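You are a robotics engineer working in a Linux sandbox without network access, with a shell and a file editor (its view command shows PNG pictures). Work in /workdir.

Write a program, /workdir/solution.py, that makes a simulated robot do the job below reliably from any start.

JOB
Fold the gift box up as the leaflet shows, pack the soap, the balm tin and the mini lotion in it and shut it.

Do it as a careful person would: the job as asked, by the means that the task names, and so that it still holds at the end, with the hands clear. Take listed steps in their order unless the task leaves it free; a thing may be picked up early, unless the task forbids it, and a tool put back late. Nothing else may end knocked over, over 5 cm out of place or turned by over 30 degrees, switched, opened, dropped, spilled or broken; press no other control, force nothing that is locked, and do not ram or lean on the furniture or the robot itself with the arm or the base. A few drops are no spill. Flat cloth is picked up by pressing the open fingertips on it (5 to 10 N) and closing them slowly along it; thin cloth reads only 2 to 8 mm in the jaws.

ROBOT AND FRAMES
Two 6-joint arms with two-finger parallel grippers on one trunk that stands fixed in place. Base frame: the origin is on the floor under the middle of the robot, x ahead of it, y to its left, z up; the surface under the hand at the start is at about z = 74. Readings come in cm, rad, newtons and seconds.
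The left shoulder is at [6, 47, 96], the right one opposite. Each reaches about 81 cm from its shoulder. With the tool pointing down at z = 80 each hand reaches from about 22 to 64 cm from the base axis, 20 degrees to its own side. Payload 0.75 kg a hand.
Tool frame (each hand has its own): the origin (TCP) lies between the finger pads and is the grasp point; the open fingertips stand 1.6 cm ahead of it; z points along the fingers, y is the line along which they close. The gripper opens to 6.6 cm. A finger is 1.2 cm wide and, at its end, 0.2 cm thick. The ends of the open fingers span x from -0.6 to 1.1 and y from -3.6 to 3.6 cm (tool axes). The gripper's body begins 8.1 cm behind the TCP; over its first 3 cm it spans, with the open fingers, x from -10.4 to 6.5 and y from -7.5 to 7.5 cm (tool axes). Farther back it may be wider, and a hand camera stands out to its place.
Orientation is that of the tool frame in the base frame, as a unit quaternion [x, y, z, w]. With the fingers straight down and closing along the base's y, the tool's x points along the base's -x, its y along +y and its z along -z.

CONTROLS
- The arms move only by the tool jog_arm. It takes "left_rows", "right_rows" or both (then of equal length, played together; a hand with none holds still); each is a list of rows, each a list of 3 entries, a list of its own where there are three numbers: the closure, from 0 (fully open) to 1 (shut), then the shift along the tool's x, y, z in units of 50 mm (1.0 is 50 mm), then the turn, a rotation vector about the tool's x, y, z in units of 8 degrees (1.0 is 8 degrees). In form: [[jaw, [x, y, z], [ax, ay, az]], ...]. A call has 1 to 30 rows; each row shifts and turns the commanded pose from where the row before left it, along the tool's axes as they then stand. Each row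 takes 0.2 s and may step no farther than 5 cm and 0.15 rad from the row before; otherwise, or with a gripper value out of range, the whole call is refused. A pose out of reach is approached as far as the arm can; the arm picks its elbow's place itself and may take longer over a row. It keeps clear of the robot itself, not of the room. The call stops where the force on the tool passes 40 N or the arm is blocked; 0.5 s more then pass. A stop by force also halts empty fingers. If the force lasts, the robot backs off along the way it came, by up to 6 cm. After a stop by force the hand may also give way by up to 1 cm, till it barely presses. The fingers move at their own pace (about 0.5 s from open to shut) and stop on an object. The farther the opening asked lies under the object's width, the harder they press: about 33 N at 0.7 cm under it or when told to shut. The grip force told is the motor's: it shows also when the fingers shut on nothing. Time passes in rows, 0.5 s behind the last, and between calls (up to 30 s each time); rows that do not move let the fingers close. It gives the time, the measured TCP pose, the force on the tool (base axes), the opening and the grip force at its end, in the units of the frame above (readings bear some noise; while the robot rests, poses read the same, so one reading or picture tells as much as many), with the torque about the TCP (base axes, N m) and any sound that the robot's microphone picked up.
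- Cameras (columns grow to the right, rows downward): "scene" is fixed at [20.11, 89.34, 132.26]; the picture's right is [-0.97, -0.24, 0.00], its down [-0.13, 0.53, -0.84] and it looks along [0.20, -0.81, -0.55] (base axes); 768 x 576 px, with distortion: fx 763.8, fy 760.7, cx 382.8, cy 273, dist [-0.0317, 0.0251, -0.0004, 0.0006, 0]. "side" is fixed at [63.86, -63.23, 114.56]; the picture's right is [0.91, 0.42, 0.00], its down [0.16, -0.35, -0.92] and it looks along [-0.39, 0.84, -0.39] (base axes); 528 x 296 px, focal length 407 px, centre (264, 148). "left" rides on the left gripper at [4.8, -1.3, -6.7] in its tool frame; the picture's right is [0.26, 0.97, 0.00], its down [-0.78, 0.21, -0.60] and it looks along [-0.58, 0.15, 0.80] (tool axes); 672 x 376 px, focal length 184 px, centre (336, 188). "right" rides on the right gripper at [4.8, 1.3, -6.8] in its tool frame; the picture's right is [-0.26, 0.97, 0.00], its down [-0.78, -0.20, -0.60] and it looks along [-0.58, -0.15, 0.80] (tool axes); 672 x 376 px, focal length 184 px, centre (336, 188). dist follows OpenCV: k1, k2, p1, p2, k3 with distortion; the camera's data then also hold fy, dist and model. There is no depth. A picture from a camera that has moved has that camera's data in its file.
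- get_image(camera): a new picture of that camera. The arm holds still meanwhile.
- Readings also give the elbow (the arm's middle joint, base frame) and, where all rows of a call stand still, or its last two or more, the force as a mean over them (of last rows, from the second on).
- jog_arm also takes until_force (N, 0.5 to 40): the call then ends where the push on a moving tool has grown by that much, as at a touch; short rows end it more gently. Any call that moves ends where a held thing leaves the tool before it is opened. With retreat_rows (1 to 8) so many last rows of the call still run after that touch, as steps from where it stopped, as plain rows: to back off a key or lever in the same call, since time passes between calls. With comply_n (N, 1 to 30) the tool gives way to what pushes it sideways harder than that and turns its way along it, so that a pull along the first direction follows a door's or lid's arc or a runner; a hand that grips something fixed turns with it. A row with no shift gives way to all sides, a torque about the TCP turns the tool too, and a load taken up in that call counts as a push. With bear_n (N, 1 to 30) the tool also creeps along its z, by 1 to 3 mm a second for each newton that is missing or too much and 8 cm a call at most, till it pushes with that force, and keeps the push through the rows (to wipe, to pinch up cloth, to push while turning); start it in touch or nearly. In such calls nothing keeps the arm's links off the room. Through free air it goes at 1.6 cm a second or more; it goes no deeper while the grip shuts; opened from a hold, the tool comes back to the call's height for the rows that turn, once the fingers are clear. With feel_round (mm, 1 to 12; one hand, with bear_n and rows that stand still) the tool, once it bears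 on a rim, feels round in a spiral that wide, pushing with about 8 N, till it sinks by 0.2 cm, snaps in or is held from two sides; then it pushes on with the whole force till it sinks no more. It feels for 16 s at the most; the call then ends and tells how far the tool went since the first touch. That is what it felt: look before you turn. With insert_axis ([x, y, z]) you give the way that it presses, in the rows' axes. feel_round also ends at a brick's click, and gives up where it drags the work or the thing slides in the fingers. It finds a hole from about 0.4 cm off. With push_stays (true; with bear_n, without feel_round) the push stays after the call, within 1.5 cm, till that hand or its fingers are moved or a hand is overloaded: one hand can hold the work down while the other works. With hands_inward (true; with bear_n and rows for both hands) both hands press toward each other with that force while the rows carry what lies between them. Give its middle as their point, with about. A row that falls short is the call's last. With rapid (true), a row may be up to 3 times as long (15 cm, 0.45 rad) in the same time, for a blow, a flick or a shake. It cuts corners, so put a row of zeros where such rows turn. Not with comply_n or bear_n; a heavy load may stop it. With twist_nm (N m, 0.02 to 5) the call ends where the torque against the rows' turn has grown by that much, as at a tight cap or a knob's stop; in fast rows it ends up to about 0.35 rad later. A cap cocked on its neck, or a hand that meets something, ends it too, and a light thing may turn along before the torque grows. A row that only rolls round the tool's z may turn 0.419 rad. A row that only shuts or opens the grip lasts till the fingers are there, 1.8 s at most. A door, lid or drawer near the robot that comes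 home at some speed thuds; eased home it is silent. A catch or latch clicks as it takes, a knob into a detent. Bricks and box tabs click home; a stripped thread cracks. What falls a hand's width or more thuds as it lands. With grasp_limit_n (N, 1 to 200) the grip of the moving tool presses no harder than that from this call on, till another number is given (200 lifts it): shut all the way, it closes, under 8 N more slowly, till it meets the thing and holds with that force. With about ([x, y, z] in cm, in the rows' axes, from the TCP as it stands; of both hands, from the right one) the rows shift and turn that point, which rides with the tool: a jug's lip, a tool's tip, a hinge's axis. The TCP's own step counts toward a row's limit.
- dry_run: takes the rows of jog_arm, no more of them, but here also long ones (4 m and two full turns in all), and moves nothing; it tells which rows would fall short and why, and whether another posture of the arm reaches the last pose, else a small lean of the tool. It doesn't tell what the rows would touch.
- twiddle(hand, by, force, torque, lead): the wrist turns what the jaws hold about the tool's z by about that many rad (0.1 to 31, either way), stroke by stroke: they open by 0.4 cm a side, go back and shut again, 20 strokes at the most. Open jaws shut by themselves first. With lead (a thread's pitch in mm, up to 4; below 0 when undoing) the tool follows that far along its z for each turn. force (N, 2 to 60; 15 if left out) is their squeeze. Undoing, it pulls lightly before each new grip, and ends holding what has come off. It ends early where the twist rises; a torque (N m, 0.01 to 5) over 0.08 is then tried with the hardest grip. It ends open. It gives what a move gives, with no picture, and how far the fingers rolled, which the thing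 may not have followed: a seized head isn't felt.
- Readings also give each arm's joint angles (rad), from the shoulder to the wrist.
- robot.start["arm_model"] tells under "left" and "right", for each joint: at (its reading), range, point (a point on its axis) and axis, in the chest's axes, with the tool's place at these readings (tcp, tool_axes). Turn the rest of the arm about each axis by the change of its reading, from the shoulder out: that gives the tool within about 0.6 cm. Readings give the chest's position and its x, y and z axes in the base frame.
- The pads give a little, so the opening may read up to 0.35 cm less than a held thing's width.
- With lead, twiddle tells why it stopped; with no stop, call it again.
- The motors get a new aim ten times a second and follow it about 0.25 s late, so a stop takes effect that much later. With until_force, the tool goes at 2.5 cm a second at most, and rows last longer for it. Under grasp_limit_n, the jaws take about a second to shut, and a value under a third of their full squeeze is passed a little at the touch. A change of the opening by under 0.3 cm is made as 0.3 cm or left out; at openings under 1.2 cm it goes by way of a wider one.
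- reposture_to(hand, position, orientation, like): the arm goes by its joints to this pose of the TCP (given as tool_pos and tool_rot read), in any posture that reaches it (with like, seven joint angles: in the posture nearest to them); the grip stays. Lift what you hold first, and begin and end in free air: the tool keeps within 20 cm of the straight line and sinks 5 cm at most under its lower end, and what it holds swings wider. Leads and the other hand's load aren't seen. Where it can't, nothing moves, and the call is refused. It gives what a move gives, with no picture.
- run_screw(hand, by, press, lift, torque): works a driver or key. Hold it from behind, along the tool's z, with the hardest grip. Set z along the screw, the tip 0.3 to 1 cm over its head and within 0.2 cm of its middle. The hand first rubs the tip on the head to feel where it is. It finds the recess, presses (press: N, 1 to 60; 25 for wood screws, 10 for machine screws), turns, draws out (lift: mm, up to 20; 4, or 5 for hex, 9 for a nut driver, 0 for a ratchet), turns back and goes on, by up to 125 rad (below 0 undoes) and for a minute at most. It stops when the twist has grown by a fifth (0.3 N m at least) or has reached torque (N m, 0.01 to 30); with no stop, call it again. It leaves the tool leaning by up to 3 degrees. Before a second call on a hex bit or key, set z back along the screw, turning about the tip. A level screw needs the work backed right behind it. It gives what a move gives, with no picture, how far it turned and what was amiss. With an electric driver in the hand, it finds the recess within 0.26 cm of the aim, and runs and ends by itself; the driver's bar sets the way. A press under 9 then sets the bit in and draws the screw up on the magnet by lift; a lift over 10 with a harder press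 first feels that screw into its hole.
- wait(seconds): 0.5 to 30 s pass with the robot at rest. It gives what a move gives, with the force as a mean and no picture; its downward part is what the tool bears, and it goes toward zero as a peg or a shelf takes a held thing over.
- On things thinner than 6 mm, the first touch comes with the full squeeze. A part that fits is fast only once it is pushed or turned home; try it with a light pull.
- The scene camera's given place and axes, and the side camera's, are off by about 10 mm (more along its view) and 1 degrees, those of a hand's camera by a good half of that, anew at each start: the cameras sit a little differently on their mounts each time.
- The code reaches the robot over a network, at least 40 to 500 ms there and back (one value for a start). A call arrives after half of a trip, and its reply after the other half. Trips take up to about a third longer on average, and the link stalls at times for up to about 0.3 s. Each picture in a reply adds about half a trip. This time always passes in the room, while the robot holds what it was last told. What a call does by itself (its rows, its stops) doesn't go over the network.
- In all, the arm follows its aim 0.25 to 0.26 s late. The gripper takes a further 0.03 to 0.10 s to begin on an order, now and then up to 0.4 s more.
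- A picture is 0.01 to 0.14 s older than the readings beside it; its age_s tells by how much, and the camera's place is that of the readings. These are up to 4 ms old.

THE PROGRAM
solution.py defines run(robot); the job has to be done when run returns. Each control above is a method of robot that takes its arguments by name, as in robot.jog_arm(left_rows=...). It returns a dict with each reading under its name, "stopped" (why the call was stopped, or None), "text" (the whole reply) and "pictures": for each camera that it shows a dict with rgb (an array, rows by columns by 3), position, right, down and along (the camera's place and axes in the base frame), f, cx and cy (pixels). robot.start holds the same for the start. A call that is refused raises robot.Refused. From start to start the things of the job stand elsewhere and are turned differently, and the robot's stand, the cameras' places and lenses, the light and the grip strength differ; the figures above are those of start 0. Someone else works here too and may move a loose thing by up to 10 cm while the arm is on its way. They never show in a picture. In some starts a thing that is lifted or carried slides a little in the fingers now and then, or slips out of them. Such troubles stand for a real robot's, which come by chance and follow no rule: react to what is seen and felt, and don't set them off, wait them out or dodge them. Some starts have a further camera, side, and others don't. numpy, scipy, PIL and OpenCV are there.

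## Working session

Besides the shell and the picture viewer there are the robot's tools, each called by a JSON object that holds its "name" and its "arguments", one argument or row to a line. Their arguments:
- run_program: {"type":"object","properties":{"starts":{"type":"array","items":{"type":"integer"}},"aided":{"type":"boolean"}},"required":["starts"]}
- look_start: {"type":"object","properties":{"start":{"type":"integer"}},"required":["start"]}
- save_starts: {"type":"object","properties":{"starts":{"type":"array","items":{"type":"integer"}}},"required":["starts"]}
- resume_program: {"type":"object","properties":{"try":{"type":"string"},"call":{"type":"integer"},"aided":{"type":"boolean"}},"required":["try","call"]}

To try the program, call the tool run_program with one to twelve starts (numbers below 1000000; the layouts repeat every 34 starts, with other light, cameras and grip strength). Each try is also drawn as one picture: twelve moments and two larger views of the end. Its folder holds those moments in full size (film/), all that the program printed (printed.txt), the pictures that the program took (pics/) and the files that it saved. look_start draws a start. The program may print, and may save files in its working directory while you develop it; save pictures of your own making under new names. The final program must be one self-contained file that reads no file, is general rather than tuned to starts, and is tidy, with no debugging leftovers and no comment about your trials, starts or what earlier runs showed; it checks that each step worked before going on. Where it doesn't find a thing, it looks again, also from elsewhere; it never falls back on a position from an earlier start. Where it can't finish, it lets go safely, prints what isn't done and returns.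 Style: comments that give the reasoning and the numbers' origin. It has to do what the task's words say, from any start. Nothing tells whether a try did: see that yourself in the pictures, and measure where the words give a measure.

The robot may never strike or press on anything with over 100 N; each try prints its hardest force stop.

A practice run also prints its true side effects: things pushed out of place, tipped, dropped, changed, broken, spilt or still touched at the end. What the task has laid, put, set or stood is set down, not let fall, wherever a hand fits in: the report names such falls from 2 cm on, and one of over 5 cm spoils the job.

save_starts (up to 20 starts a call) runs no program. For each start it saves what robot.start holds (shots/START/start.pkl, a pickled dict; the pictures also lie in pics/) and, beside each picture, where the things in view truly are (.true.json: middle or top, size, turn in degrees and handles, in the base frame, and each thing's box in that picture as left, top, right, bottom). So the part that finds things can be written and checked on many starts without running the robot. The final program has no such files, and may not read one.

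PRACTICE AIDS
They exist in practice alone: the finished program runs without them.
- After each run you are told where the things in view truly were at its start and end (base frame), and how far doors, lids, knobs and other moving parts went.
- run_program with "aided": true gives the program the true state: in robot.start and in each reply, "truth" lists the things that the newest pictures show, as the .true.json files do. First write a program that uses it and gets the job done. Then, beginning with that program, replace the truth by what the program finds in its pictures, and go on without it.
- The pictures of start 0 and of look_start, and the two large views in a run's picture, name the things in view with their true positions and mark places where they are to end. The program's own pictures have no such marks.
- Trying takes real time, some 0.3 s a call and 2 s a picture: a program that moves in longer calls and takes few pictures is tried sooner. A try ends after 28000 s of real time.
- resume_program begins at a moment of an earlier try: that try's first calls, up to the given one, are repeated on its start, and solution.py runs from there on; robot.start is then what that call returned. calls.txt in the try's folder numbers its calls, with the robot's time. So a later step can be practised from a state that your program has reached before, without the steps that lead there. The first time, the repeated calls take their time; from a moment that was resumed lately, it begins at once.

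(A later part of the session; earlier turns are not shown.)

```bash
cd /workdir; cat src/1_base.py src/3_moving.py
```

```text
"""Fold the gift box as its leaflet shows, pack the soap, the tin and the lotion, and shut the lid.

Units are cm, N and degrees; joint angles are in rad. Most moves are given in the box frame: origin on the table
under the middle of the box's floor, X along the front wall away from the robot, Y toward the lid, Z up.

Three facts shape the work:
- The hands are read some degrees off, so both arms are first calibrated against the blank's known outline.
- A crease gives elastically for about 12 degrees and then keeps only 0.55 to 0.6 of the angle it was held at,
  so whatever is to stand square is bent to about 145 degrees and held there for a while.
- The card is light and slides, so one hand holds it while the other folds.
"""
import itertools
import math

import cv2
import numpy as np
from scipy.spatial.transform import Rotation

TABLE = 74.0            # height of the table, from the task
BOARD = TABLE + 0.8     # top of the board that the goods lie on
EX, EY, EZ = np.eye(3)


class Stuck(Exception):
    """A step can't be done."""


class Bumped(Exception):
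    """A move was cut short: by force, by a slip, or at the end of an arm's reach."""


# ---------------------------------------------------------------------------------------------- geometry

def V(*numbers):
    return np.array(numbers, float)


def norm(v):
    return float(np.linalg.norm(v))


def unit(v):
    return np.asarray(v, float) / norm(v)


def cosd(angle):
    return math.cos(math.radians(angle))


def sind(angle):
    return math.sin(math.radians(angle))


def turn(rotvec):
    return cv2.Rodrigues(np.asarray(rotvec, float))[0]


def rot(axis, angle):
    return turn(unit(axis) * math.radians(angle))


def rz(angle):
    return rot(EZ, angle)


def frame(z, x):
    """The tool orientation whose fingers point along z and whose x lies nearest to the given one."""
    z = unit(z)
    x = unit(x - z * (x @ z))
    return np.column_stack([x, np.cross(z, x), z])


def lean(toward_x, toward_y, x=-EY):
    """Fingers down, the wrist leaning by these angles. By default the jaws close along X."""
    return frame(-V(math.tan(math.radians(toward_x)), math.tan(math.radians(toward_y)), 1), x)


DOWN = frame(-EZ, -EX)      # fingers straight down, jaws along Y
TIP = V(0.25, 0, 1.6)       # middle of the fingertips' edge in the tool frame, from the task
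OPEN = 6.6                  # the widest opening


def lowest_tip(R, side=None, opening=0.0):
    """The lower corner of a leaning fingertip, which is 1.2 wide: of the finger on the given side, if open."""
    y = 0 if side is None else np.sign(R[:, 1] @ side) * opening / 2
    return V(TIP[0] + 0.6 * np.clip(-5 * R[2, 0], -1, 1), y, TIP[2])


# -------------------------------------------------------------------------------------------- kinematics
# Lengths and axes are those of robot.start["arm_model"]; of the seven joints that are read, the third is fixed.

SHOULDER = {'left': V(6, 47, 96), 'right': V(6, -47, 96)}
JOINT_SIGNS = {'left': V(-1, 1, 1, -1, 1, -1), 'right': np.ones(6)}
UPPER_ARM, ELBOW_SKEW = math.hypot(30, 6), math.atan2(6, 30)
FOREARM, HAND = 30.0, 19.98
FLANGE = V([0, 0, 1], [0, 1, 0], [-1, 0, 0])


def joints(hand, reply):
    return V(*reply[hand + '_joint angles'])[[0, 1, 3, 4, 5, 6]] * JOINT_SIGNS[hand]


def forward(hand, q):
    """The TCP's place and orientation, and its Jacobian (shift over turn)."""
    shoulder = turn(EZ * q[0])
    elbow = SHOULDER[hand] + shoulder @ V(math.sin(q[1] + ELBOW_SKEW), 0, math.cos(q[1] + ELBOW_SKEW)) * UPPER_ARM
    fore = shoulder @ turn(EY * (q[1] + q[2] - math.pi / 2))
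    wrist = elbow + FOREARM * fore[:, 0]
    rolled = fore @ turn(EX * q[3])
    bent = rolled @ turn(EY * q[4])
    R = bent @ turn(EX * q[5]) @ FLANGE
    p = wrist + HAND * R[:, 2]
    axes = V(EZ, shoulder[:, 1], shoulder[:, 1], fore[:, 0], rolled[:, 1], bent[:, 0])
    points = V(SHOULDER[hand], SHOULDER[hand], elbow, wrist, wrist, wrist)
    return p, R, np.c_[np.cross(axes, p - points), axes].T


def inverse(hand, p, R):
    """The joints for a TCP pose, elbow up and wrist bent down; None if it is out of reach."""
    wrist = p - HAND * R[:, 2] - SHOULDER[hand]
    d = norm(wrist)
    if d > UPPER_ARM + FOREARM - 1e-3:
        return None
    q0 = math.atan2(wrist[1], wrist[0])
    q1 = math.acos(wrist[2] / d) - math.acos((UPPER_ARM**2 + d * d - FOREARM**2) / (2 * UPPER_ARM * d)) - ELBOW_SKEW
    q2 = math.pi - math.acos((UPPER_ARM**2 + FOREARM**2 - d * d) / (2 * UPPER_ARM * FOREARM)) + ELBOW_SKEW
    M = (turn(EZ * q0) @ turn(EY * (q1 + q2 - math.pi / 2))).T @ R @ FLANGE.T
    return V(q0, q1, q2, math.atan2(M[1, 0], -M[2, 0]), math.acos(np.clip(M[0, 0], -1, 1)),
             math.atan2(M[0, 1], M[0, 2]))


# ---------------------------------------------------------------------------------------------- the card
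# Measured on the flat blank, in the box frame. The ears hang on the side walls, the wings and the flap on the lid.

CARD = 0.27                         # thickness
HALF_X, HALF_Y = 8.65, 6.9          # the floor's creases
SIDE, EAR_Y = 4.76, 6.57            # height of a side wall; where its ears hinge
FRONT, TOP = 4.82, 0.68             # height of the front wall; width of its top
BACK, LID, WING_X = 4.81, 12.79, 8.17   # height of the back wall; depth and half width of the lid
SIDES = {'far': 1, 'near': -1}      # the sign of X


def cut_blank():
    """Per panel: its parent, a point of its crease, the axis that it folds up about, and its outline."""
    def both(points):
        return points + [(-x, y) for x, y in points[::-1]]

    panels = {
        'floor': (None, None, None, both([(HALF_X, -HALF_Y), (HALF_X, HALF_Y)])),
        'front_wall': ('floor', -EY * HALF_Y, -EX, both([(8.6, -6.9), (8.6, -11.72)])),
        'wall_top': ('front_wall', -EY * 11.72, -EX, both([(8.4, -11.72), (8.4, -12.4)])),
        'inner_wall': ('wall_top', -EY * 12.4, -EX, both([(8.35, -12.4), (8.05, -16.9)])),
        'back_wall': ('floor', EY * HALF_Y, EX, both([(8.5, 6.9), (8.5, 11.71)])),
        'lid': ('back_wall', EY * 11.71, EX, both([(WING_X, 11.71), (WING_X, 24.5)])),
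        'flap': ('lid', EY * 24.5, EX, both([(7.66, 24.5), (6.46, 28.34)]))}
    for end, s in SIDES.items():
        for name, parent, point, axis, outline in (
                ('side', 'floor', EX * s * HALF_X, -EY * s,
                 [(8.65, -6.57), (13.41, -6.57), (13.41, 6.57), (8.65, 6.57)]),
                ('front_ear', end + '_side', -EY * EAR_Y, -EX,
                 [(8.88, -6.57), (13.2, -6.57), (13.2, -10.7), (12.25, -12.45), (8.88, -12.45)]),
                ('back_ear', end + '_side', EY * EAR_Y, EX,
                 [(8.88, 6.57), (13.2, 6.57), (13.2, 10.2), (12.2, 12.05), (8.88, 12.05)]),
                ('wing', 'lid', EX * s * WING_X, -EY * s,
                 [(8.17, 12.36), (9.3, 12.7), (10.2, 13.55), (11.17, 14.88), (12.1, 16.7), (12.1, 22.27),
                  (8.17, 23.65)])):
            panels[f'{end}_{name}'] = (parent, point, axis, [(s * x, y) for x, y in outline])
    return {name: (*hinge, np.c_[outline, np.zeros(len(outline))]) for name, (*hinge, outline) in panels.items()}


PANELS = cut_blank()
CREASES = list(PANELS)[1:]


def hangs_on(panel, crease):
    return panel is not None and (panel == crease or hangs_on(PANELS[panel][0], crease))


def edges_of(outline):
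    """Start, end and outward normal of each edge of a convex outline."""
    for a, b in zip(outline, np.roll(outline, -1, 0)):
        out = np.cross(unit(b - a), EZ)
        yield a, b, out * np.sign(out @ (a - outline.mean(0)))


FENCES = [V(*[(*out, out @ a) for a, _, out in edges_of(outline)]) for *_, outline in PANELS.values()]


def within(k, points):
    """Which of these points of the flat blank lie on panel k."""
    return (points @ FENCES[k][:, :3].T < FENCES[k][:, 3]).all(1)


def sample_rims():
    """A point every 0.45 cm round each panel: its panel, its place, the edge's direction and outward normal."""
    rows = [(k, *(a + (b - a) * u), *unit(b - a), *out)
            for k, (*_, outline) in enumerate(PANELS.values()) for a, b, out in edges_of(outline)
            for n in [int(norm(b - a) / 0.45)] for u in (np.arange(n) + 0.5) / n]
    rows = V(*rows)
    return rows[:, 0].astype(int), rows[:, 1:4], rows[:, 4:7], rows[:, 7:]


OWNER, RIM, ALONG, OUTWARD = sample_rims()
IS_CUT = ~np.any([within(k, RIM + 0.03 * OUTWARD) for k in range(len(PANELS))], 0)     # else it is a crease
MOVES_WITH = np.array([[hangs_on(panel, crease) for crease in CREASES] for panel in PANELS])[OWNER]


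def fold_up(origin, B, angles):
    """Per panel the rotation and shift that take the flat blank's middle plane into the base frame."""
    poses = {'floor': (B, origin + B[:, 2] * CARD / 2)}
    for name, angle in zip(CREASES, angles):
        parent, point, axis, _ = PANELS[name]
        R, t = poses[parent]
        Q = rot(axis, angle)
        poses[name] = (R @ Q, t + R @ (point - Q @ point))
    return poses


def slabs(poses):
    """The corners of both faces of each panel."""
    return [np.r_[PANELS[name][3] - EZ * CARD / 2, PANELS[name][3] + EZ * CARD / 2] @ R.T + t
            for name, (R, t) in poses.items()]


# ------------------------------------------------------------------------------------------------ moving

class Arm:
    """Turns true poses and wished-for forces into rows for jog_arm.

    The joints are springs with friction. Each is commanded beyond its goal: by its sag, by its friction in the
    direction it last moved, by what it missed at its last rest in free air, and by the twist that makes the force.
    """
    FRICTION = V(0.0028, 0.013, 0.007, 0.0045, 0.003, 0.0055)       # rad, from the lag of the joint readings
    STIFFNESS = V(88, 250, 220, 50, 80, 15)                         # N m per rad, from their lag under load
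    SHOULDER_END = 1.21                                             # rad, just short of the second joint's range

    def __init__(self, hand, reply, world):
        self.hand, self.world = hand, world
        self.tip, self.missed = TIP, np.zeros(6)
        self.read(reply)
        self.opening = min(self.width, OPEN)
        self.restart(self.q + self.sag(self.q))

    def read(self, reply):
        self.q, self.width = joints(self.hand, reply), reply[self.hand + '_gripper_width']

    def restart(self, command):
        """Drop what is queued and go on from where the arm is, with this as the robot's present command."""
        self.rows, self.play, self.force = [], np.zeros(6), np.zeros(3)
        self.meant, self.command, self.sent = self.q, command, command

    def sag(self, q):
        """Gravity's share of the lag; at the shoulder it grows as the upper arm leans out."""
        return self.missed + V(0, -0.0062 - 0.028 * math.sin(q[1] + ELBOW_SKEW), -0.0065, 0, -0.003, 0)

    def errors(self):
        i = World.AT[self.hand]
        return self.world.x[i:i + 6], self.world.x[i + 6:i + 9]

    def pose(self, q):
        """The TCP's true place and orientation at these joint readings."""
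        offsets, shift = self.errors()
        p, R, _ = forward(self.hand, q + offsets)
        return p + shift, R

    def solve(self, point, R, tip=TIP):
        offsets, shift = self.errors()
        q = inverse(self.hand, point - R @ tip - shift, R)
        if q is None:
            raise Bumped(f'the {self.hand} hand falls short')
        return q - offsets

    def reaches(self, point, R):
        """With room to spare: the elbow not straight, the wrist neither straight nor near its limits."""
        q = inverse(self.hand, point - R @ TIP, R)
        return q is not None and q[1] < 1.15 and q[2] < 2.85 and 0.3 < q[4] < 2.05 and abs(q[[3, 5]]).max() < 2.8

    def aim(self, q):
        """Queue the rows to the joints q, each with the command that it leaves."""
        self.play = np.clip(self.play + (q - self.meant) / 0.002, -1, 1)
        _, R, J = forward(self.hand, q)
        free = q + self.sag(q) + self.FRICTION * self.play
        twist = J.T @ np.r_[self.force, np.cross(R @ self.tip, self.force)] / 100 / self.STIFFNESS
        if twist[1] > 0:        # far out, the arm presses only as hard as the shoulder's range allows
            twist *= np.clip((self.SHOULDER_END - free[1]) / twist[1], 0, 1)
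        for n in itertools.count(1):
            commands = np.linspace(self.command, free + twist, n + 1)
            poses = [forward(self.hand, command) for command in commands]
            steps = V(*[((p1 - p0) @ R0, Rotation.from_matrix(R0.T @ R1).as_rotvec())
                        for (p0, R0, _), (p1, R1, _) in zip(poses, poses[1:])])
            if (np.linalg.norm(steps, axis=2) < (4.9, 0.148)).all():        # a row's limits are 5 cm and 0.15 rad
                break
        self.meant, self.command = q, commands[-1]
        self.rows += [([self.closure(), (shift / 5).tolist(), (np.degrees(w) / 8).tolist()], command)
                      for (shift, w), command in zip(steps, commands[1:])]

    def closure(self):
        return float(np.clip(1 - self.opening / OPEN, 0, 1))

    def take(self, n):
        """The next n rows off the queue, filled up with rows that stand still."""
        rows = []
        for row, self.sent in self.rows[:n]:
            rows.append(row)
        del self.rows[:n]
        return rows + (n - len(rows)) * [[self.closure(), [0, 0, 0], [0, 0, 0]]]

    def line(self, point, R, tip, force, opening=None, n=None, step=2.5):
        """Straight to the point, with the orientation, the force and the opening blended along the way."""
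        p, R0 = self.pose(self.meant)
        start, force0, opening0, self.tip = p + R0 @ tip, self.force, self.opening, tip
        w = Rotation.from_matrix(R0.T @ R).as_rotvec()
        n = n or max(1, math.ceil(max(norm(point - start) / step, norm(w) / 0.13, norm(force - force0) / 5)))
        for u in np.arange(1, n + 1) / n:
            self.force = force0 + (force - force0) * u
            self.opening = opening0 if opening is None else opening0 + (opening - opening0) * u
            self.aim(self.solve(start + (point - start) * u, R0 @ turn(w * u), tip))

    def travel(self, point, R, tip=TIP, opening=None):
        """By the joints, so that the wrist never winds up, but not sinking under the straight line."""
        q0, q1 = self.meant, self.solve(point, R, tip)
        p, R0 = self.pose(q0)
        start, self.tip, self.force = p + R0 @ tip, tip, np.zeros(3)
        self.opening = self.opening if opening is None else opening
        n = int(max(norm(point - start) / 4, abs(q1 - q0).max() / 0.14)) + 1
        for u in np.arange(1, n + 1) / n:
            q = q0 + (q1 - q0) * u
            p, R = self.pose(q)
            sunk = (start + (point - start) * u - p - R @ tip)[2]
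            q[1] -= max(sunk, 0) / norm((p - SHOULDER[self.hand])[:2])
            self.aim(q)

    def settle(self):
        """At rest in free air, what is left of the error is taken off all later commands."""
        if norm(self.pose(self.q)[0] - self.pose(self.meant)[0]) > 2.2:     # more than sag and friction explain
            raise Bumped(f'the {self.hand} hand is held up')
        self.missed += (self.meant - self.q) * np.where(abs(self.play) > 0.9, 1, 0.5)


class Hands:
    """Both arms and the cameras. Points, orientations and forces are in the box frame (origin, axes B)."""

    def __init__(self, robot):
        self.robot, self.world = robot, World(robot.start)
        self.left, self.right = self.arms = [Arm(hand, robot.start, self.world) for hand in SHOULDER]
        self.origin, self.B = self.world.box()
        self.pinching = None        # the arm that has the box by a wall
        self.doubts = {}            # the creases being worked, each with the range that it may stand in
        self.clicks = 0             # of tabs going home, as heard so far

    def base(self, point):
        return self.origin + self.B @ point

    def local(self, point):
        return (point - self.origin) @ self.B

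    def at(self, arm, tip=None, measured=False):
        """Where a point of the tool is meant to be once the queued rows have run, or where it is now."""
        p, R = arm.pose(arm.q if measured else arm.meant)
        return self.local(p + R @ (arm.tip if tip is None else tip))

    def attitude(self, arm):
        return self.B.T @ arm.pose(arm.meant)[1]

    def to(self, arm, point=None, R=None, tip=None, force=(0, 0, 0), **how):
        """Queue a straight move; what is left out stays as it is, but for the force."""
        tip = arm.tip if tip is None else tip
        arm.line(self.base(self.at(arm, tip) if point is None else point),
                 self.B @ (self.attitude(arm) if R is None else R), tip, self.B @ force, **how)

    def go(self, settle=False, **options):
        """Play the queued rows of both arms together."""
        moving = [arm for arm in self.arms if arm.rows]
        while any(arm.rows for arm in moving):
            n = min(30, max(len(arm.rows) for arm in moving))
            reply = self.robot.jog_arm(**{arm.hand + '_rows': arm.take(n) for arm in moving}, **options)
            self.clicks += reply['text'].count('click')
            for arm in self.arms:
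                arm.read(reply)
                if reply['stopped']:        # the robot then takes the measured poses of both arms as its commands
                    arm.restart(arm.q)
            if reply['stopped'] or 'out of reach' in reply['text']:
                raise Bumped(reply['stopped'] or 'out of reach')
        for arm in moving * settle:
            arm.settle()

    def up(self, arm, z=9):
        """Queue a lift to the height z, drawing in if need be. A push is eased off first, or it drags the card."""
        if arm.force.any():
            self.to(arm, tip=TIP)
            self.to(arm, self.at(arm) + EZ * 0.4, n=2)
        point, R = self.at(arm, TIP), self.B @ self.attitude(arm)
        if point[2] < z:
            point[2] = z
            wrist = self.base(point) - R @ (TIP + HAND * EZ) - SHOULDER[arm.hand]
            spare = math.sqrt(59**2 - wrist[2]**2) - norm(wrist[:2])        # the arm is 60.6 long up to the wrist
            self.to(arm, point + min(spare, 0) * unit(wrist * (1, 1, 0)) @ self.B, tip=TIP)

    def over(self, arm, point, R, tip=TIP, opening=None, z=9):
        """Go to a point from above, by way of the height z; the last 1.5 cm with the error just measured."""
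        self.up(arm, z)
        x, y, _ = self.at(arm, TIP)
        if arm is self.left and x * point[0] < -9 and min(y, point[1]) < 4:
            arm.travel(self.base((0, 6, z)), self.B @ R, tip, opening)      # round the right hand
        arm.travel(self.base((*point[:2], max(z, point[2] + 1.5))), self.B @ R, tip, opening)
        for above in (1.5, 0):
            self.to(arm, point + EZ * above)
            self.go(settle=True)

    def hold(self, arm, x, y, R, force):
        """Press the card on the table with the shut fingers, unless they do so already."""
        if not arm.force.any() or norm(self.at(arm)[:2] - (x, y)) > 1.5:
            self.over(arm, (x, y, 1.1), R, lowest_tip(R), 0)
            self.to(arm, (x, y, CARD), force=-EZ * force)
            self.go()

    def release(self, arm, opening=2.6, z=9, back=5):
        """Queue: open the fingers a little and draw them out along their own length."""
        self.to(arm, opening=max(opening, arm.opening), n=3)
        self.to(arm, self.at(arm) - back * self.attitude(arm)[:, 2])
        self.up(arm, z)
        if arm is self.pinching:
            self.pinching = None
            self.world.moved(1, 3)
            self.origin, self.B = self.world.box()

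    def park(self, arm, z=12):
        """Up and aside, out of the other hand's way and the scene camera's view of the box."""
        self.up(arm, z)
        arm.travel(V(32, 40 if arm is self.left else -22, 98), DOWN)
        self.go(settle=True)

    def let_go(self):
        """After a mishap: the hands open and leave, the left one, which works on top, first."""
        for arm in self.arms:
            arm.restart(arm.sent)
        for arm, z in zip(self.arms, (20, 12)):
            for _ in range(3):
                try:
                    self.to(arm, opening=min(arm.width + 1.5, OPEN), n=3)
                    self.go(grasp_limit_n=200)
                    self.release(arm, z=z, back=5 * (self.at(arm)[2] < z))
                    self.go()
                    arm.missed = np.zeros(6)
                    arm.restart(arm.q + arm.sag(arm.q))     # in free air, the readings tell the command
                    break
                except Bumped:
                    arm.restart(arm.sent)

    # ---------------------------------------------------------------------------------------------- looking

    def picture(self, name):
        return self.world.view(name, self.robot.get_image(camera=name))

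    def overlook(self, x=0):
        """The left hand high over the box, from where it sees all of it."""
        self.up(self.left, 22)
        self.left.travel(self.origin + rz(self.world.yaw) @ V(x, 12, 25), rz(self.world.yaw) @ lean(0, 22), TIP, OPEN)
        self.go(settle=True)

    def look(self, cm=0.5, degrees=2):
        """Fit the model to new pictures, given how far the box may have moved.

        If nothing fits, the box may have been moved by someone: the hands clear the view and it is searched for.
        """
        world = self.world
        for aside in (None, 0, -8, 6):
            if aside is not None:
                self.let_go()
                self.park(self.right)
                self.overlook(aside)
            cams = [self.picture('scene'), self.picture('left')]
            world.moved(cm, degrees, held=self.pinching is not None)
            wide = aside is not None and any(world.find_box(cam, 15, 45) for cam in cams) or cm > 1
            if world.explain(cams, self.doubts, wide):
                self.origin, self.B = world.box()
                return
        raise Stuck('the box is not to be seen')

    # Fingertip places, leans and headings that spread over the postures used later, clear of all that is on the table.
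    SURVEY = {
        'left': [(40, 20, 90, 0, 0, 180), (44, 16, 82, 10, 25, 270), (32, 14, 84, -7, 36, 270),
                 (34, 20, 81, 0, 30, 180), (38, 30, 84, 0, 20, 90), (48, 18, 84, -15, -10, 20),
                 (42, 32, 82, 15, -10, 90), (48, 24, 82, -20, 0, 180)],
        'right': [(36, 0, 90, 0, -15, 180), (40, 8, 82, -25, -30, 200), (38, 10, 82, -15, -42, 270),
                  (42, 6, 86, -5, -40, 270), (30, 4, 81, 12, -25, 270), (36, 6, 84, -15, -25, 100),
                  (40, 4, 84, -30, -10, 180), (32, 8, 82, 0, -35, 180)]}

    def calibrate(self, arm):
        """Look at the flat blank from each survey pose, and tell whether most of the pictures fitted."""
        good = 0
        for x, y, z, lean_x, lean_y, heading in self.SURVEY[arm.hand]:
            arm.travel(V(x, y, z), lean(lean_x, lean_y, rz(heading) @ EX), TIP, OPEN)
            self.go(settle=True)
            good += self.world.fit(self.picture(arm.hand), World.WIDE[0 if good < 3 else 3:])
        self.park(arm)
        return good >= 6

    def survey(self):
        """Find the blank and learn the errors of arms and cameras; anew if it hasn't lain still meanwhile."""
        world = self.world
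        self.park(self.right)
        self.park(self.left)
        for first in ('scene', 'scene', 'left', 'scene'):
            world.forget()
            cam = self.picture(first)
            if not (world.find_box(cam, 35, 180) and world.fit(cam, World.WIDE[1:])):
                continue
            self.origin, self.B = world.box()
            if all(self.calibrate(arm) for arm in self.arms) and world.fit(self.picture('scene')):
                world.calibrating = False
                self.origin, self.B = world.box()
                return
        raise Stuck('the blank is not to be seen')
```

```bash
cd /workdir; cat src/2_vision.py
```

```text
# -------------------------------------------------------------------------------------------- seeing the card

def camera(picture):
    """A picture with its camera's place p, its axes R, and the colour measures that tell card from the rest."""
    u, _, v = np.linalg.svd(np.column_stack([picture['right'], picture['down'], picture['along']]))
    r, g, b = np.moveaxis(picture['rgb'].astype(np.float32), -1, 0)
    # The card's redness is 0.3 or more in any light; table, board and cut edges stay under 0.15.
    return dict(picture, p=V(*picture['position']), R=u @ v, tone=np.dstack([r - g, (r - g) / (r + g + b + 12), g]))


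def project(cam, points):
    d = (points - cam['p']) @ cam['R']
    z = np.maximum(d[..., 2], 0.3)
    x, y = d[..., 0] / z, d[..., 1] / z
    if 'dist' in cam:
        k1, k2, p1, p2, k3 = cam['dist']
        r = np.minimum(x * x + y * y, 1)
        g = 1 + k1 * r + k2 * r**2 + k3 * r**3
        x, y = x * g + 2 * p1 * x * y + p2 * (r + 2 * x * x), y * g + p1 * (r + 2 * y * y) + 2 * p2 * x * y
    return np.stack([cam['cx'] + cam['f'] * x, cam['cy'] + cam.get('fy', cam['f']) * y], -1)


def top_view(cam, image, centre, span, step):
    """The image as seen from straight above on the level plane through centre, and each cell's place."""
    ticks = np.arange(-int(span / step), int(span / step) + 1) * step
    x, y = np.meshgrid(ticks, ticks)
    cells = centre + np.dstack([x, y, 0 * x])
    return cv2.remap(image, project(cam, cells).astype(np.float32), None, cv2.INTER_LINEAR), cells


def is_red(tone):
    return tone[..., 1] > 0.2


def is_backdrop(tone):
    """Neither card nor the robot, which is dark and may hide card."""
    return (tone[..., 1] < 0.12) & (tone[..., 2] > 45)


def is_table(tone):
    return (tone[..., 1] < -0.015) & (tone[..., 2] > 45)


def fill(mask, corners):
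    cv2.fillConvexPoly(mask, cv2.convexHull((corners.clip(-8e3, 8e3) * 4).astype(np.int32)), 1, shift=2)


def silhouette(cam, poses):
    mask = np.zeros(cam['rgb'].shape[:2], np.uint8)
    for corners in slabs(poses):
        if ((corners - cam['p']) @ cam['R'][:, 2]).min() < 1:       # keep what lies before the lens
            corners = np.linspace(corners, np.roll(corners, -1, 0), 12).reshape(-1, 3)
            corners = corners[(corners - cam['p']) @ cam['R'][:, 2] > 1]
        if len(corners) > 2:
            fill(mask, project(cam, corners))
    return mask


def unhidden(cam, poses, points):
    """Which points have no card before them; the last 0.4 cm are their own panel."""
    clear = np.ones(len(points), bool)
    for k, (R, t) in enumerate(poses.values()):
        eye = (cam['p'] - t) @ R
        rays = (points - cam['p']) @ R
        share = -eye[2] / (rays[:, 2] + 1e-9)
        before = (share > 0) & ((1 - share) * np.linalg.norm(rays, axis=1) > 0.4)
        clear &= ~(before & within(k, eye + rays * share[:, None]))
    return clear


def expected_edges(cam, poses, clearance):
    """The rim points that should show: as the border of the red, or as a brown cut edge with red on both sides.

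    Gives their indices, places, pixels, the outward normals in the picture, and which are of the second kind.
    """
    Rs, shifts = (V(*part)[OWNER] for part in zip(*poses.values()))
    rim, along, outward = (np.einsum('nij,nj->ni', Rs, v) for v in (RIM, ALONG, OUTWARD))
    points = rim + shifts
    uv = project(cam, points)
    normal = (project(cam, points + 0.05 * along) - uv)[:, ::-1] * (1, -1)
    normal /= np.linalg.norm(normal, axis=1, keepdims=True) + 1e-9

    def across(shift):
        return ((project(cam, points + shift) - uv) * normal).sum(1)

    normal *= np.sign(across(0.05 * outward))[:, None]
    face, to_eye = Rs[:, :, 2] * CARD / 2, cam['p'] - points
    half_width = across(face)
    mask = silhouette(cam, poses)
    size = np.array(mask.shape[::-1])

    def covered(pixels):
        at = np.rint(uv + normal * (np.abs(half_width) + abs(pixels))[:, None] * np.sign(pixels)).astype(int)
        return mask[tuple(at.clip(0, size - 1).T[::-1])] > 0

    in_view = (-to_eye @ cam['R'][:, 2] > 3) & (uv > 5).all(1) & (uv < size - 6).all(1)
    border = in_view & ~(covered(2.2) | covered(4) | covered(max(4, clearance)))
    line = (in_view & IS_CUT & ((outward * to_eye).sum(1) > 0) & (np.abs(half_width) > 0.45)
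            & covered(3) & covered(-3) & unhidden(cam, poses, points))
    # At a cut edge the red ends with the face that is in sight, at a crease with the outer one.
    side = np.where(IS_CUT, np.sign((face * to_eye).sum(1)), np.sign(half_width)) * border
    i = np.flatnonzero(border | line)
    points = (points + face * side[:, None])[i]
    return i, points, project(cam, points), normal[i], line[i]


def across_edges(cam, uv, normal, steps):
    """The picture's tone at these steps along each normal."""
    at = (uv[:, None] + steps[None, :, None] * normal[:, None]).astype(np.float32)
    return cv2.remap(cam['tone'], at, None, cv2.INTER_LINEAR, borderMode=cv2.BORDER_REPLICATE)


def find_edges(cam, uv, normal, line, reach):
    """Search the picture along each normal: how many pixels off the edge truly lies, and whether it was found."""
    steps = np.arange(-reach - 3, reach + 4.0)
    tone = across_edges(cam, uv, normal, steps)
    excess, red = tone[..., 0], tone[..., 1]
    step = (excess[:, 2:-4] - excess[:, 4:-2]) / 6 * (
        is_red(tone[:, :-6]) & is_backdrop(tone[:, 6:]) & (red[:, 5:-1] < 0.14))
    dip = (np.minimum(red[:, :-6], red[:, 6:]) - red[:, 3:-3]) / 0.07 * (is_red(tone[:, :-6]) & is_red(tone[:, 6:]))
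    strength = np.where(line[:, None], dip, step) * np.exp(-0.5 * (steps[3:-3] / reach) ** 2)
    best, row = strength.argmax(1), np.arange(len(uv))[:, None]
    window = best[:, None] + np.arange(7)
    excess, red = excess[row, window], red[row, window]
    fall = np.maximum(excess[:, :-1] - excess[:, 1:], 0)
    depth = np.maximum(red[:, [0, 6]].min(1, keepdims=True) - red, 0)
    fine = np.where(line, depth @ np.arange(-3, 4) / (depth.sum(1) + 1e-6),
                    fall @ np.arange(-2.5, 3) / (fall.sum(1) + 1e-6))
    return steps[best + 3] + fine, strength.max(1) > 1


def evidence(cam, poses):
    """How many of the expected edge points the picture bears out, and how many it belies with even red or table."""
    _, _, uv, normal, line = expected_edges(cam, poses, 3)
    if not len(uv):
        return 0, 0
    found, tone = find_edges(cam, uv, normal, line, 3)[1], across_edges(cam, uv, normal, np.arange(-3, 4.0))
    return found.sum(), (~found & (is_red(tone).all(1) | is_table(tone).all(1))).sum()


class World:
    """A Kalman estimate of all that the pictures tell, as one vector x with covariance P.

    Per arm: 6 joint offsets, a shift, and 6 errors of the camera's mount. Then the scene camera's 6 errors, the
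    box (place, tilt, heading), the angles of the 14 creases, and 6 errors of the present picture alone.
    """
    AT = {'left': 0, 'right': 15, 'scene': 30}
    BOX, FOLD, OWN = 36, 42, 56
    NEAR, WIDE = (14, 9, 6, 4, 3, 2), (50, 36, 24, 16, 10, 6, 4, 3, 2)      # pixels searched, round by round

    def __init__(self, start):
        self.mount = {}
        for hand in SHOULDER:
            cam = camera(start['pictures'][hand])
            p, R, _ = forward(hand, joints(hand, start))
            self.mount[hand] = (cam['p'] - p) @ R, R.T @ cam['R']
        self.forget()

    def forget(self):
        # Spreads as the task gives them: a hand is 2 to 6 degrees off, the scene camera 1 cm and 1 degree, a
        # hand's camera half of that.
        arm = np.r_[np.radians([1.5, 1.2, 1.5, 3.5, 2, 2.5]), 0.25, 0.25, 0.4, [0.45] * 3, [0.009] * 3]
        spread = np.r_[arm, arm, [1.2] * 3, [0.015] * 3, 3, 3, 0.02, 0.001, 0.001, 0.1, [0.1] * 14, [1] * 6]
        self.x, self.P = np.zeros(len(spread)), np.diag(spread**2)
        self.put((42, 10, TABLE), 0)        # the middle of the reach, where the search begins
        self.calibrating = True

    def box(self, x=None):
        """The box frame's origin and axes."""
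        b = (self.x if x is None else x)[self.BOX:self.FOLD]
        return b[:3].copy(), turn((b[3], b[4], 0)) @ turn(EZ * b[5])

    @property
    def yaw(self):
        return math.degrees(self.x[self.BOX + 5])

    def poses(self, x):
        return fold_up(*self.box(x), x[self.FOLD:self.OWN])

    def angle(self, crease):
        return self.x[self.FOLD + CREASES.index(crease)]

    def doubt(self, first, spreads):
        for i, spread in enumerate(spreads, first):
            self.P[i, :] = self.P[:, i] = 0
            self.P[i, i] = spread**2

    def folded(self, crease, angle, spread):
        self.x[self.FOLD + CREASES.index(crease)] = angle
        self.doubt(self.FOLD + CREASES.index(crease), [spread])

    def put(self, origin, yaw, tilt=0):
        self.x[self.BOX:self.FOLD] = *origin, *np.radians([tilt * cosd(yaw), tilt * sind(yaw), yaw])

    def moved(self, cm, degrees, held=False):
        """A box in a pinch may stand 3 mm and 2 degrees off what is meant; a free one lies flat."""
        if not held:
            self.put((*self.box()[0][:2], TABLE), self.yaw)
        self.doubt(self.BOX, (cm, cm, *((0.25, 0.03, 0.03) if held else (0.02, 0.001, 0.001)), math.radians(degrees)))

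    def corrected(self, cam, x):
        """The camera where x puts it, and how its place and turn depend on x."""
        name = cam['name']
        i = self.AT[name]
        A = np.zeros((6, len(x)))
        A[:, self.OWN:] = np.eye(6)
        if name == 'scene':
            p, R = cam['told'][0] + x[i:i + 3], turn(x[i + 3:i + 6]) @ cam['told'][1]
            A[:, i:i + 6] = np.eye(6)
        else:
            tcp, tool, J = forward(name, cam['told'] + x[i:i + 6])
            offset, axes = self.mount[name]
            lever = tool @ (offset + x[i + 9:i + 12])
            p, R = tcp + x[i + 6:i + 9] + lever, tool @ turn(x[i + 12:i + 15]) @ axes
            J[:3] += np.cross(J[3:].T, lever).T
            A[:, i:i + 6], A[:3, i + 6:i + 9], A[:3, i + 9:i + 12], A[3:, i + 12:i + 15] = J, np.eye(3), tool, tool
        return dict(cam, p=p + x[self.OWN:self.OWN + 3], R=turn(x[self.OWN + 3:]) @ R), A

    def view(self, name, reply):
        cam = camera(reply['pictures'][name])
        told = cam['p'], cam['R']
        if name != 'scene':         # a hand camera's place stands for the joint readings of that moment
            offset, axes = self.mount[name]
            tool = cam['R'] @ axes.T
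            told = inverse(name, cam['p'] - tool @ offset, tool)
        self.x[self.OWN:] = 0
        return self.corrected(dict(cam, name=name, told=told), self.x)[0]

    def fit(self, cam, reaches=NEAR, rough=False):
        """Pull the model's edges onto the picture's. Nothing is changed unless they then agree."""
        self.x[self.OWN:] = 0
        self.doubt(self.OWN, np.repeat([0.07, 0.002], 3) * (0.3 if cam['name'] == 'scene' else 1))
        free = np.arange(0 if self.calibrating else self.BOX, len(self.x))
        prior, x = np.linalg.inv(self.P[np.ix_(free, free)]), self.x.copy()
        for reach in reaches:
            cam, A = self.corrected(cam, x)
            poses = self.poses(x)
            i, points, uv, normal, line = expected_edges(cam, poses, 0.6 * reach)
            if len(i) < 20:
                return False
            off, found = find_edges(cam, uv, normal, line, reach)
            found &= ~line | (reach < 10)       # thin lines are too alike for a wide search
            if found.sum() < 20:
                return False
            i, points, uv, normal, off = (a[found] for a in (i, points, uv, normal, off))
            slope = np.stack([((project(cam, points + 0.01 * e) - uv) * normal).sum(1) / 0.01 for e in np.eye(3)], 1)
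            J = -np.c_[slope, np.cross(points - cam['p'], slope)] @ A
            J[:, self.BOX:self.FOLD] = np.c_[slope, np.cross(points - self.box(x)[0], slope)]
            for k, crease in enumerate(CREASES):
                (R, t), (_, point, axis, _) = poses[crease], PANELS[crease]
                J[:, self.FOLD + k] = MOVES_WITH[i, k] * np.radians(np.cross(points - t - R @ point, slope) @ R @ axis)
            J, step, noise = J[:, free], np.zeros(len(free)), max(0.5, reach / 4)
            for _ in range(5):                  # least squares, with outliers weighted down
                weight = 1 / (1 + ((off - J @ step) / (1.5 * noise)) ** 2) / (2 * noise) ** 2
                H = J.T @ (J * weight[:, None]) + prior
                step = np.linalg.solve(H, J.T @ (weight * off) - prior @ (x - self.x)[free])
            x[free] += step
        agree = np.abs(off - J @ step) < 1
        borne_out, belied = evidence(self.corrected(cam, x)[0], self.poses(x))
        least_share, most_belied = (0.45, 0.7) if rough else (0.6, 0.35)
        if agree.sum() < 40 or agree.mean() < least_share or belied > most_belied * borne_out:
            return False
        self.x = x
        self.P[np.ix_(free, free)] = np.linalg.inv(H)
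        return True

    def misfit(self, cam, x):
        """A point for each edge point that is belied, and for each 0.5 square cm of red or table out of place.

        Those borne out count for less, since one edge of the picture may bear out several of the model.
        """
        poses, tone = self.poses(x), cam['tone']
        wrong = np.where(silhouette(cam, poses), is_table(tone), is_red(tone) & (tone[..., 0] > 12)).sum()
        borne_out, belied = evidence(cam, poses)
        return belied - 0.3 * borne_out + wrong * (norm(self.box()[0] - cam['p']) / cam['f']) ** 2 / 0.5

    def sweep(self, cams, crease, angles):
        """Set a crease whose angle is unknown to the one that explains the pictures best."""
        k, x = self.FOLD + CREASES.index(crease), self.x.copy()
        costs = [sum(self.misfit(cam, x) for cam in cams) + 0.05 * abs(x[k] - self.x[k]) for x[k] in angles]
        self.folded(crease, angles[int(np.argmin(costs))], 4)

    def explain(self, cams, doubts, wide):
        """Fit the model to all pictures, with the doubtful creases looked for over their spans.

        Rough rounds come first: a crease is judged well only once the box itself is in place.
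        """
        x, P = self.x.copy(), self.P.copy()
        for rough, sought in ((True, {}), (True, doubts), (False, doubts)):
            self.P, fitted = P.copy(), False
            for crease, (low, high) in sought.items():
                self.sweep(cams, crease, np.arange(low, high + 1, 4.0))
            for cam in cams:
                fitted |= self.fit(cam, self.WIDE[1:] if wide and not fitted else self.NEAR, rough)
            wide &= not fitted
        if not fitted:
            self.x, self.P = x, P
        return fitted

    def find_box(self, cam, span, swing):
        """Slide and turn the card's outline over the red on the table, this far from where it is thought to be."""
        step, middle = 0.5, V(*self.box()[0][:2], TABLE + CARD)
        tone, cells = top_view(cam, cam['tone'], middle, span + 30, step)
        votes = is_red(tone).astype(np.float32) - is_backdrop(tone)
        x, best = self.x.copy(), (0.4, None, None)      # 0.4: the least share of the outline that has to show
        for yaw in self.yaw + np.arange(-swing, swing, 3):
            x[self.BOX + 5] = math.radians(yaw)
            shape = np.zeros((161, 161), np.uint8)
            for corners in slabs(self.poses(x)):
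                rays = corners - cam['p']
                shadow = cam['p'] + rays * (middle[2] - cam['p'][2]) / rays[:, 2:]
                fill(shape, (shadow - middle)[:, :2] / step + 80)
            kernel = (2.0 * shape - cv2.dilate(shape, np.ones((7, 7)))) / shape.sum()
            score = cv2.filter2D(votes, -1, kernel, borderType=cv2.BORDER_CONSTANT)
            score[np.abs(cells - middle).max(-1) > span] = 0
            if score.max() > best[0]:
                best = score.max(), cells.reshape(-1, 3)[score.argmax()], yaw
        if best[1] is not None:
            self.put(*best[1:])
            self.moved(3, 6)
        return best[1] is not None


# ------------------------------------------------------------------------------------------- seeing the goods
# Per thing: length, width and height, and a drawing of its top as layers (from, to, width, colour) along its
# length. A layer without width is a disc.

GOODS = {
    'soap': ((7.5, 4.8, 2.2), [(-3.65, 3.65, 4.6, (178, 142, 150)), (-2.75, 2.75, 3.35, (207, 199, 175))]),
    'tin': ((4.9, 4.9, 2.0), [(0, 2.35, 0, (150, 152, 135)), (0, 1.87, 0, (58, 86, 65))]),
    'lotion': ((10.1, 3.8, 2.2), [(-4.95, 3, 3.6, (195, 120, 62)), (3, 5, 3.4, (214, 202, 177)),
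                                  (-3.85, 2.3, 2.7, (216, 206, 182)), (-0.8, 0, 1.4, (217, 168, 120))])}
SYMMETRY = {'lotion': 360, 'tin': 1, 'soap': 180}       # degrees after which the top looks the same


def tints(rgb):
    """Brightness and two hues as logarithms, so that light and colour cast only add a constant."""
    r, g, b = np.moveaxis(np.log(rgb.astype(np.float32) + 12), -1, 0)
    return np.dstack([(r + g + b) / 3, 2 * (r - g), 2 * (b - g)])


def drawing(name, yaw, step):
    """The top's tints, slightly blurred as a camera shows them, and weights that cover the top alone."""
    size, layers = GOODS[name]
    n = int(0.56 * size[0] / step)
    x, y = np.meshgrid(*[np.arange(-3 * n - 1, 3 * n + 2) * step / 3] * 2)
    u, v = x * cosd(yaw) + y * sind(yaw), y * cosd(yaw) - x * sind(yaw)
    rgba = np.zeros((*x.shape, 4), np.float32)
    for a, b, width, colour in layers:
        rgba[(u > a) & (u < b) & (abs(v) < width / 2) if width else np.hypot(u, v) < b] = (*colour, 1)
    rgba = cv2.resize(rgba, (2 * n + 1, 2 * n + 1), interpolation=cv2.INTER_AREA)
    soft, top = cv2.GaussianBlur(rgba, (0, 0), 0.14 / step), (rgba[..., 3] > 0.6).astype(np.float32)
    return tints(soft[..., :3] / np.maximum(soft[..., 3:], 0.01)), top / top.sum()


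def match(cam, name, centre, span, step, yaws):
    """The best correlation of the drawing with the picture, less a toll for the wrong hue: score, place, yaw."""
    blur = 0.08 * cam['f'] / norm(centre - cam['p'])        # the drawings leave out print finer than 2 mm
    rgb, cells = top_view(cam, cv2.GaussianBlur(cam['rgb'], (0, 0), blur), centre, span + 6, step)
    seen, best = tints(rgb), (-9, centre, 0)
    for yaw in yaws:
        drawn, weights = drawing(name, yaw, step)
        mean = (drawn * weights[..., None]).sum((0, 1))
        drawn -= mean
        level = cv2.filter2D(seen, -1, weights)
        contrast = np.maximum((cv2.filter2D(seen**2, -1, weights) - level**2).sum(2), 0)
        own = (drawn**2 * weights[..., None]).sum()
        shared = sum(cv2.filter2D(seen[..., k], -1, drawn[..., k] * weights) for k in range(3))
        score = shared / np.sqrt(own * (contrast + 0.05 * own)) - 0.4 * ((level - mean)[..., 1:] ** 2).sum(2)
        score[np.abs(cells - centre).max(-1) > span] = -9
        if score.max() > best[0]:
            best = score.max(), cells.reshape(-1, 3)[score.argmax()], yaw
    return best


def find_good(cam, name, around, span, least=0.55):
    """The point under a thing's middle and its heading, if it lies within span of a point at that height; else None.

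    A top in full view scores about 0.8, one in the hand's shadow 0.5 or more, anything else under 0.5.
    """
    height = EZ * GOODS[name][0][2]
    _, top, yaw = match(cam, name, around + height, span, 0.3, range(0, SYMMETRY[name], 10))
    score, top, yaw = match(cam, name, top, 0.6, 0.1, yaw + np.arange(-7.5, 8, 1.5))
    return (top - height, yaw) if score > least else None


def find_lying(cam, name, around, span):
    """The same for a thing that may lie on the board, the table or the box's floor: the colour round it tells."""
    found = (find_good(cam, name, V(*around[:2], BOARD), span) or find_good(cam, name, V(*around[:2], TABLE), span))
    if found:
        tone = top_view(cam, cam['tone'], V(*found[0][:2], TABLE), 5, 0.5)[0]
        red, table, other = is_red(tone).mean(), is_table(tone).mean(), is_backdrop(tone).mean()
        z = TABLE + CARD if red > 0.3 else TABLE if table > 0.6 * other else BOARD
        found = find_good(cam, name, V(*found[0][:2], z), 2) or found
    return found
```

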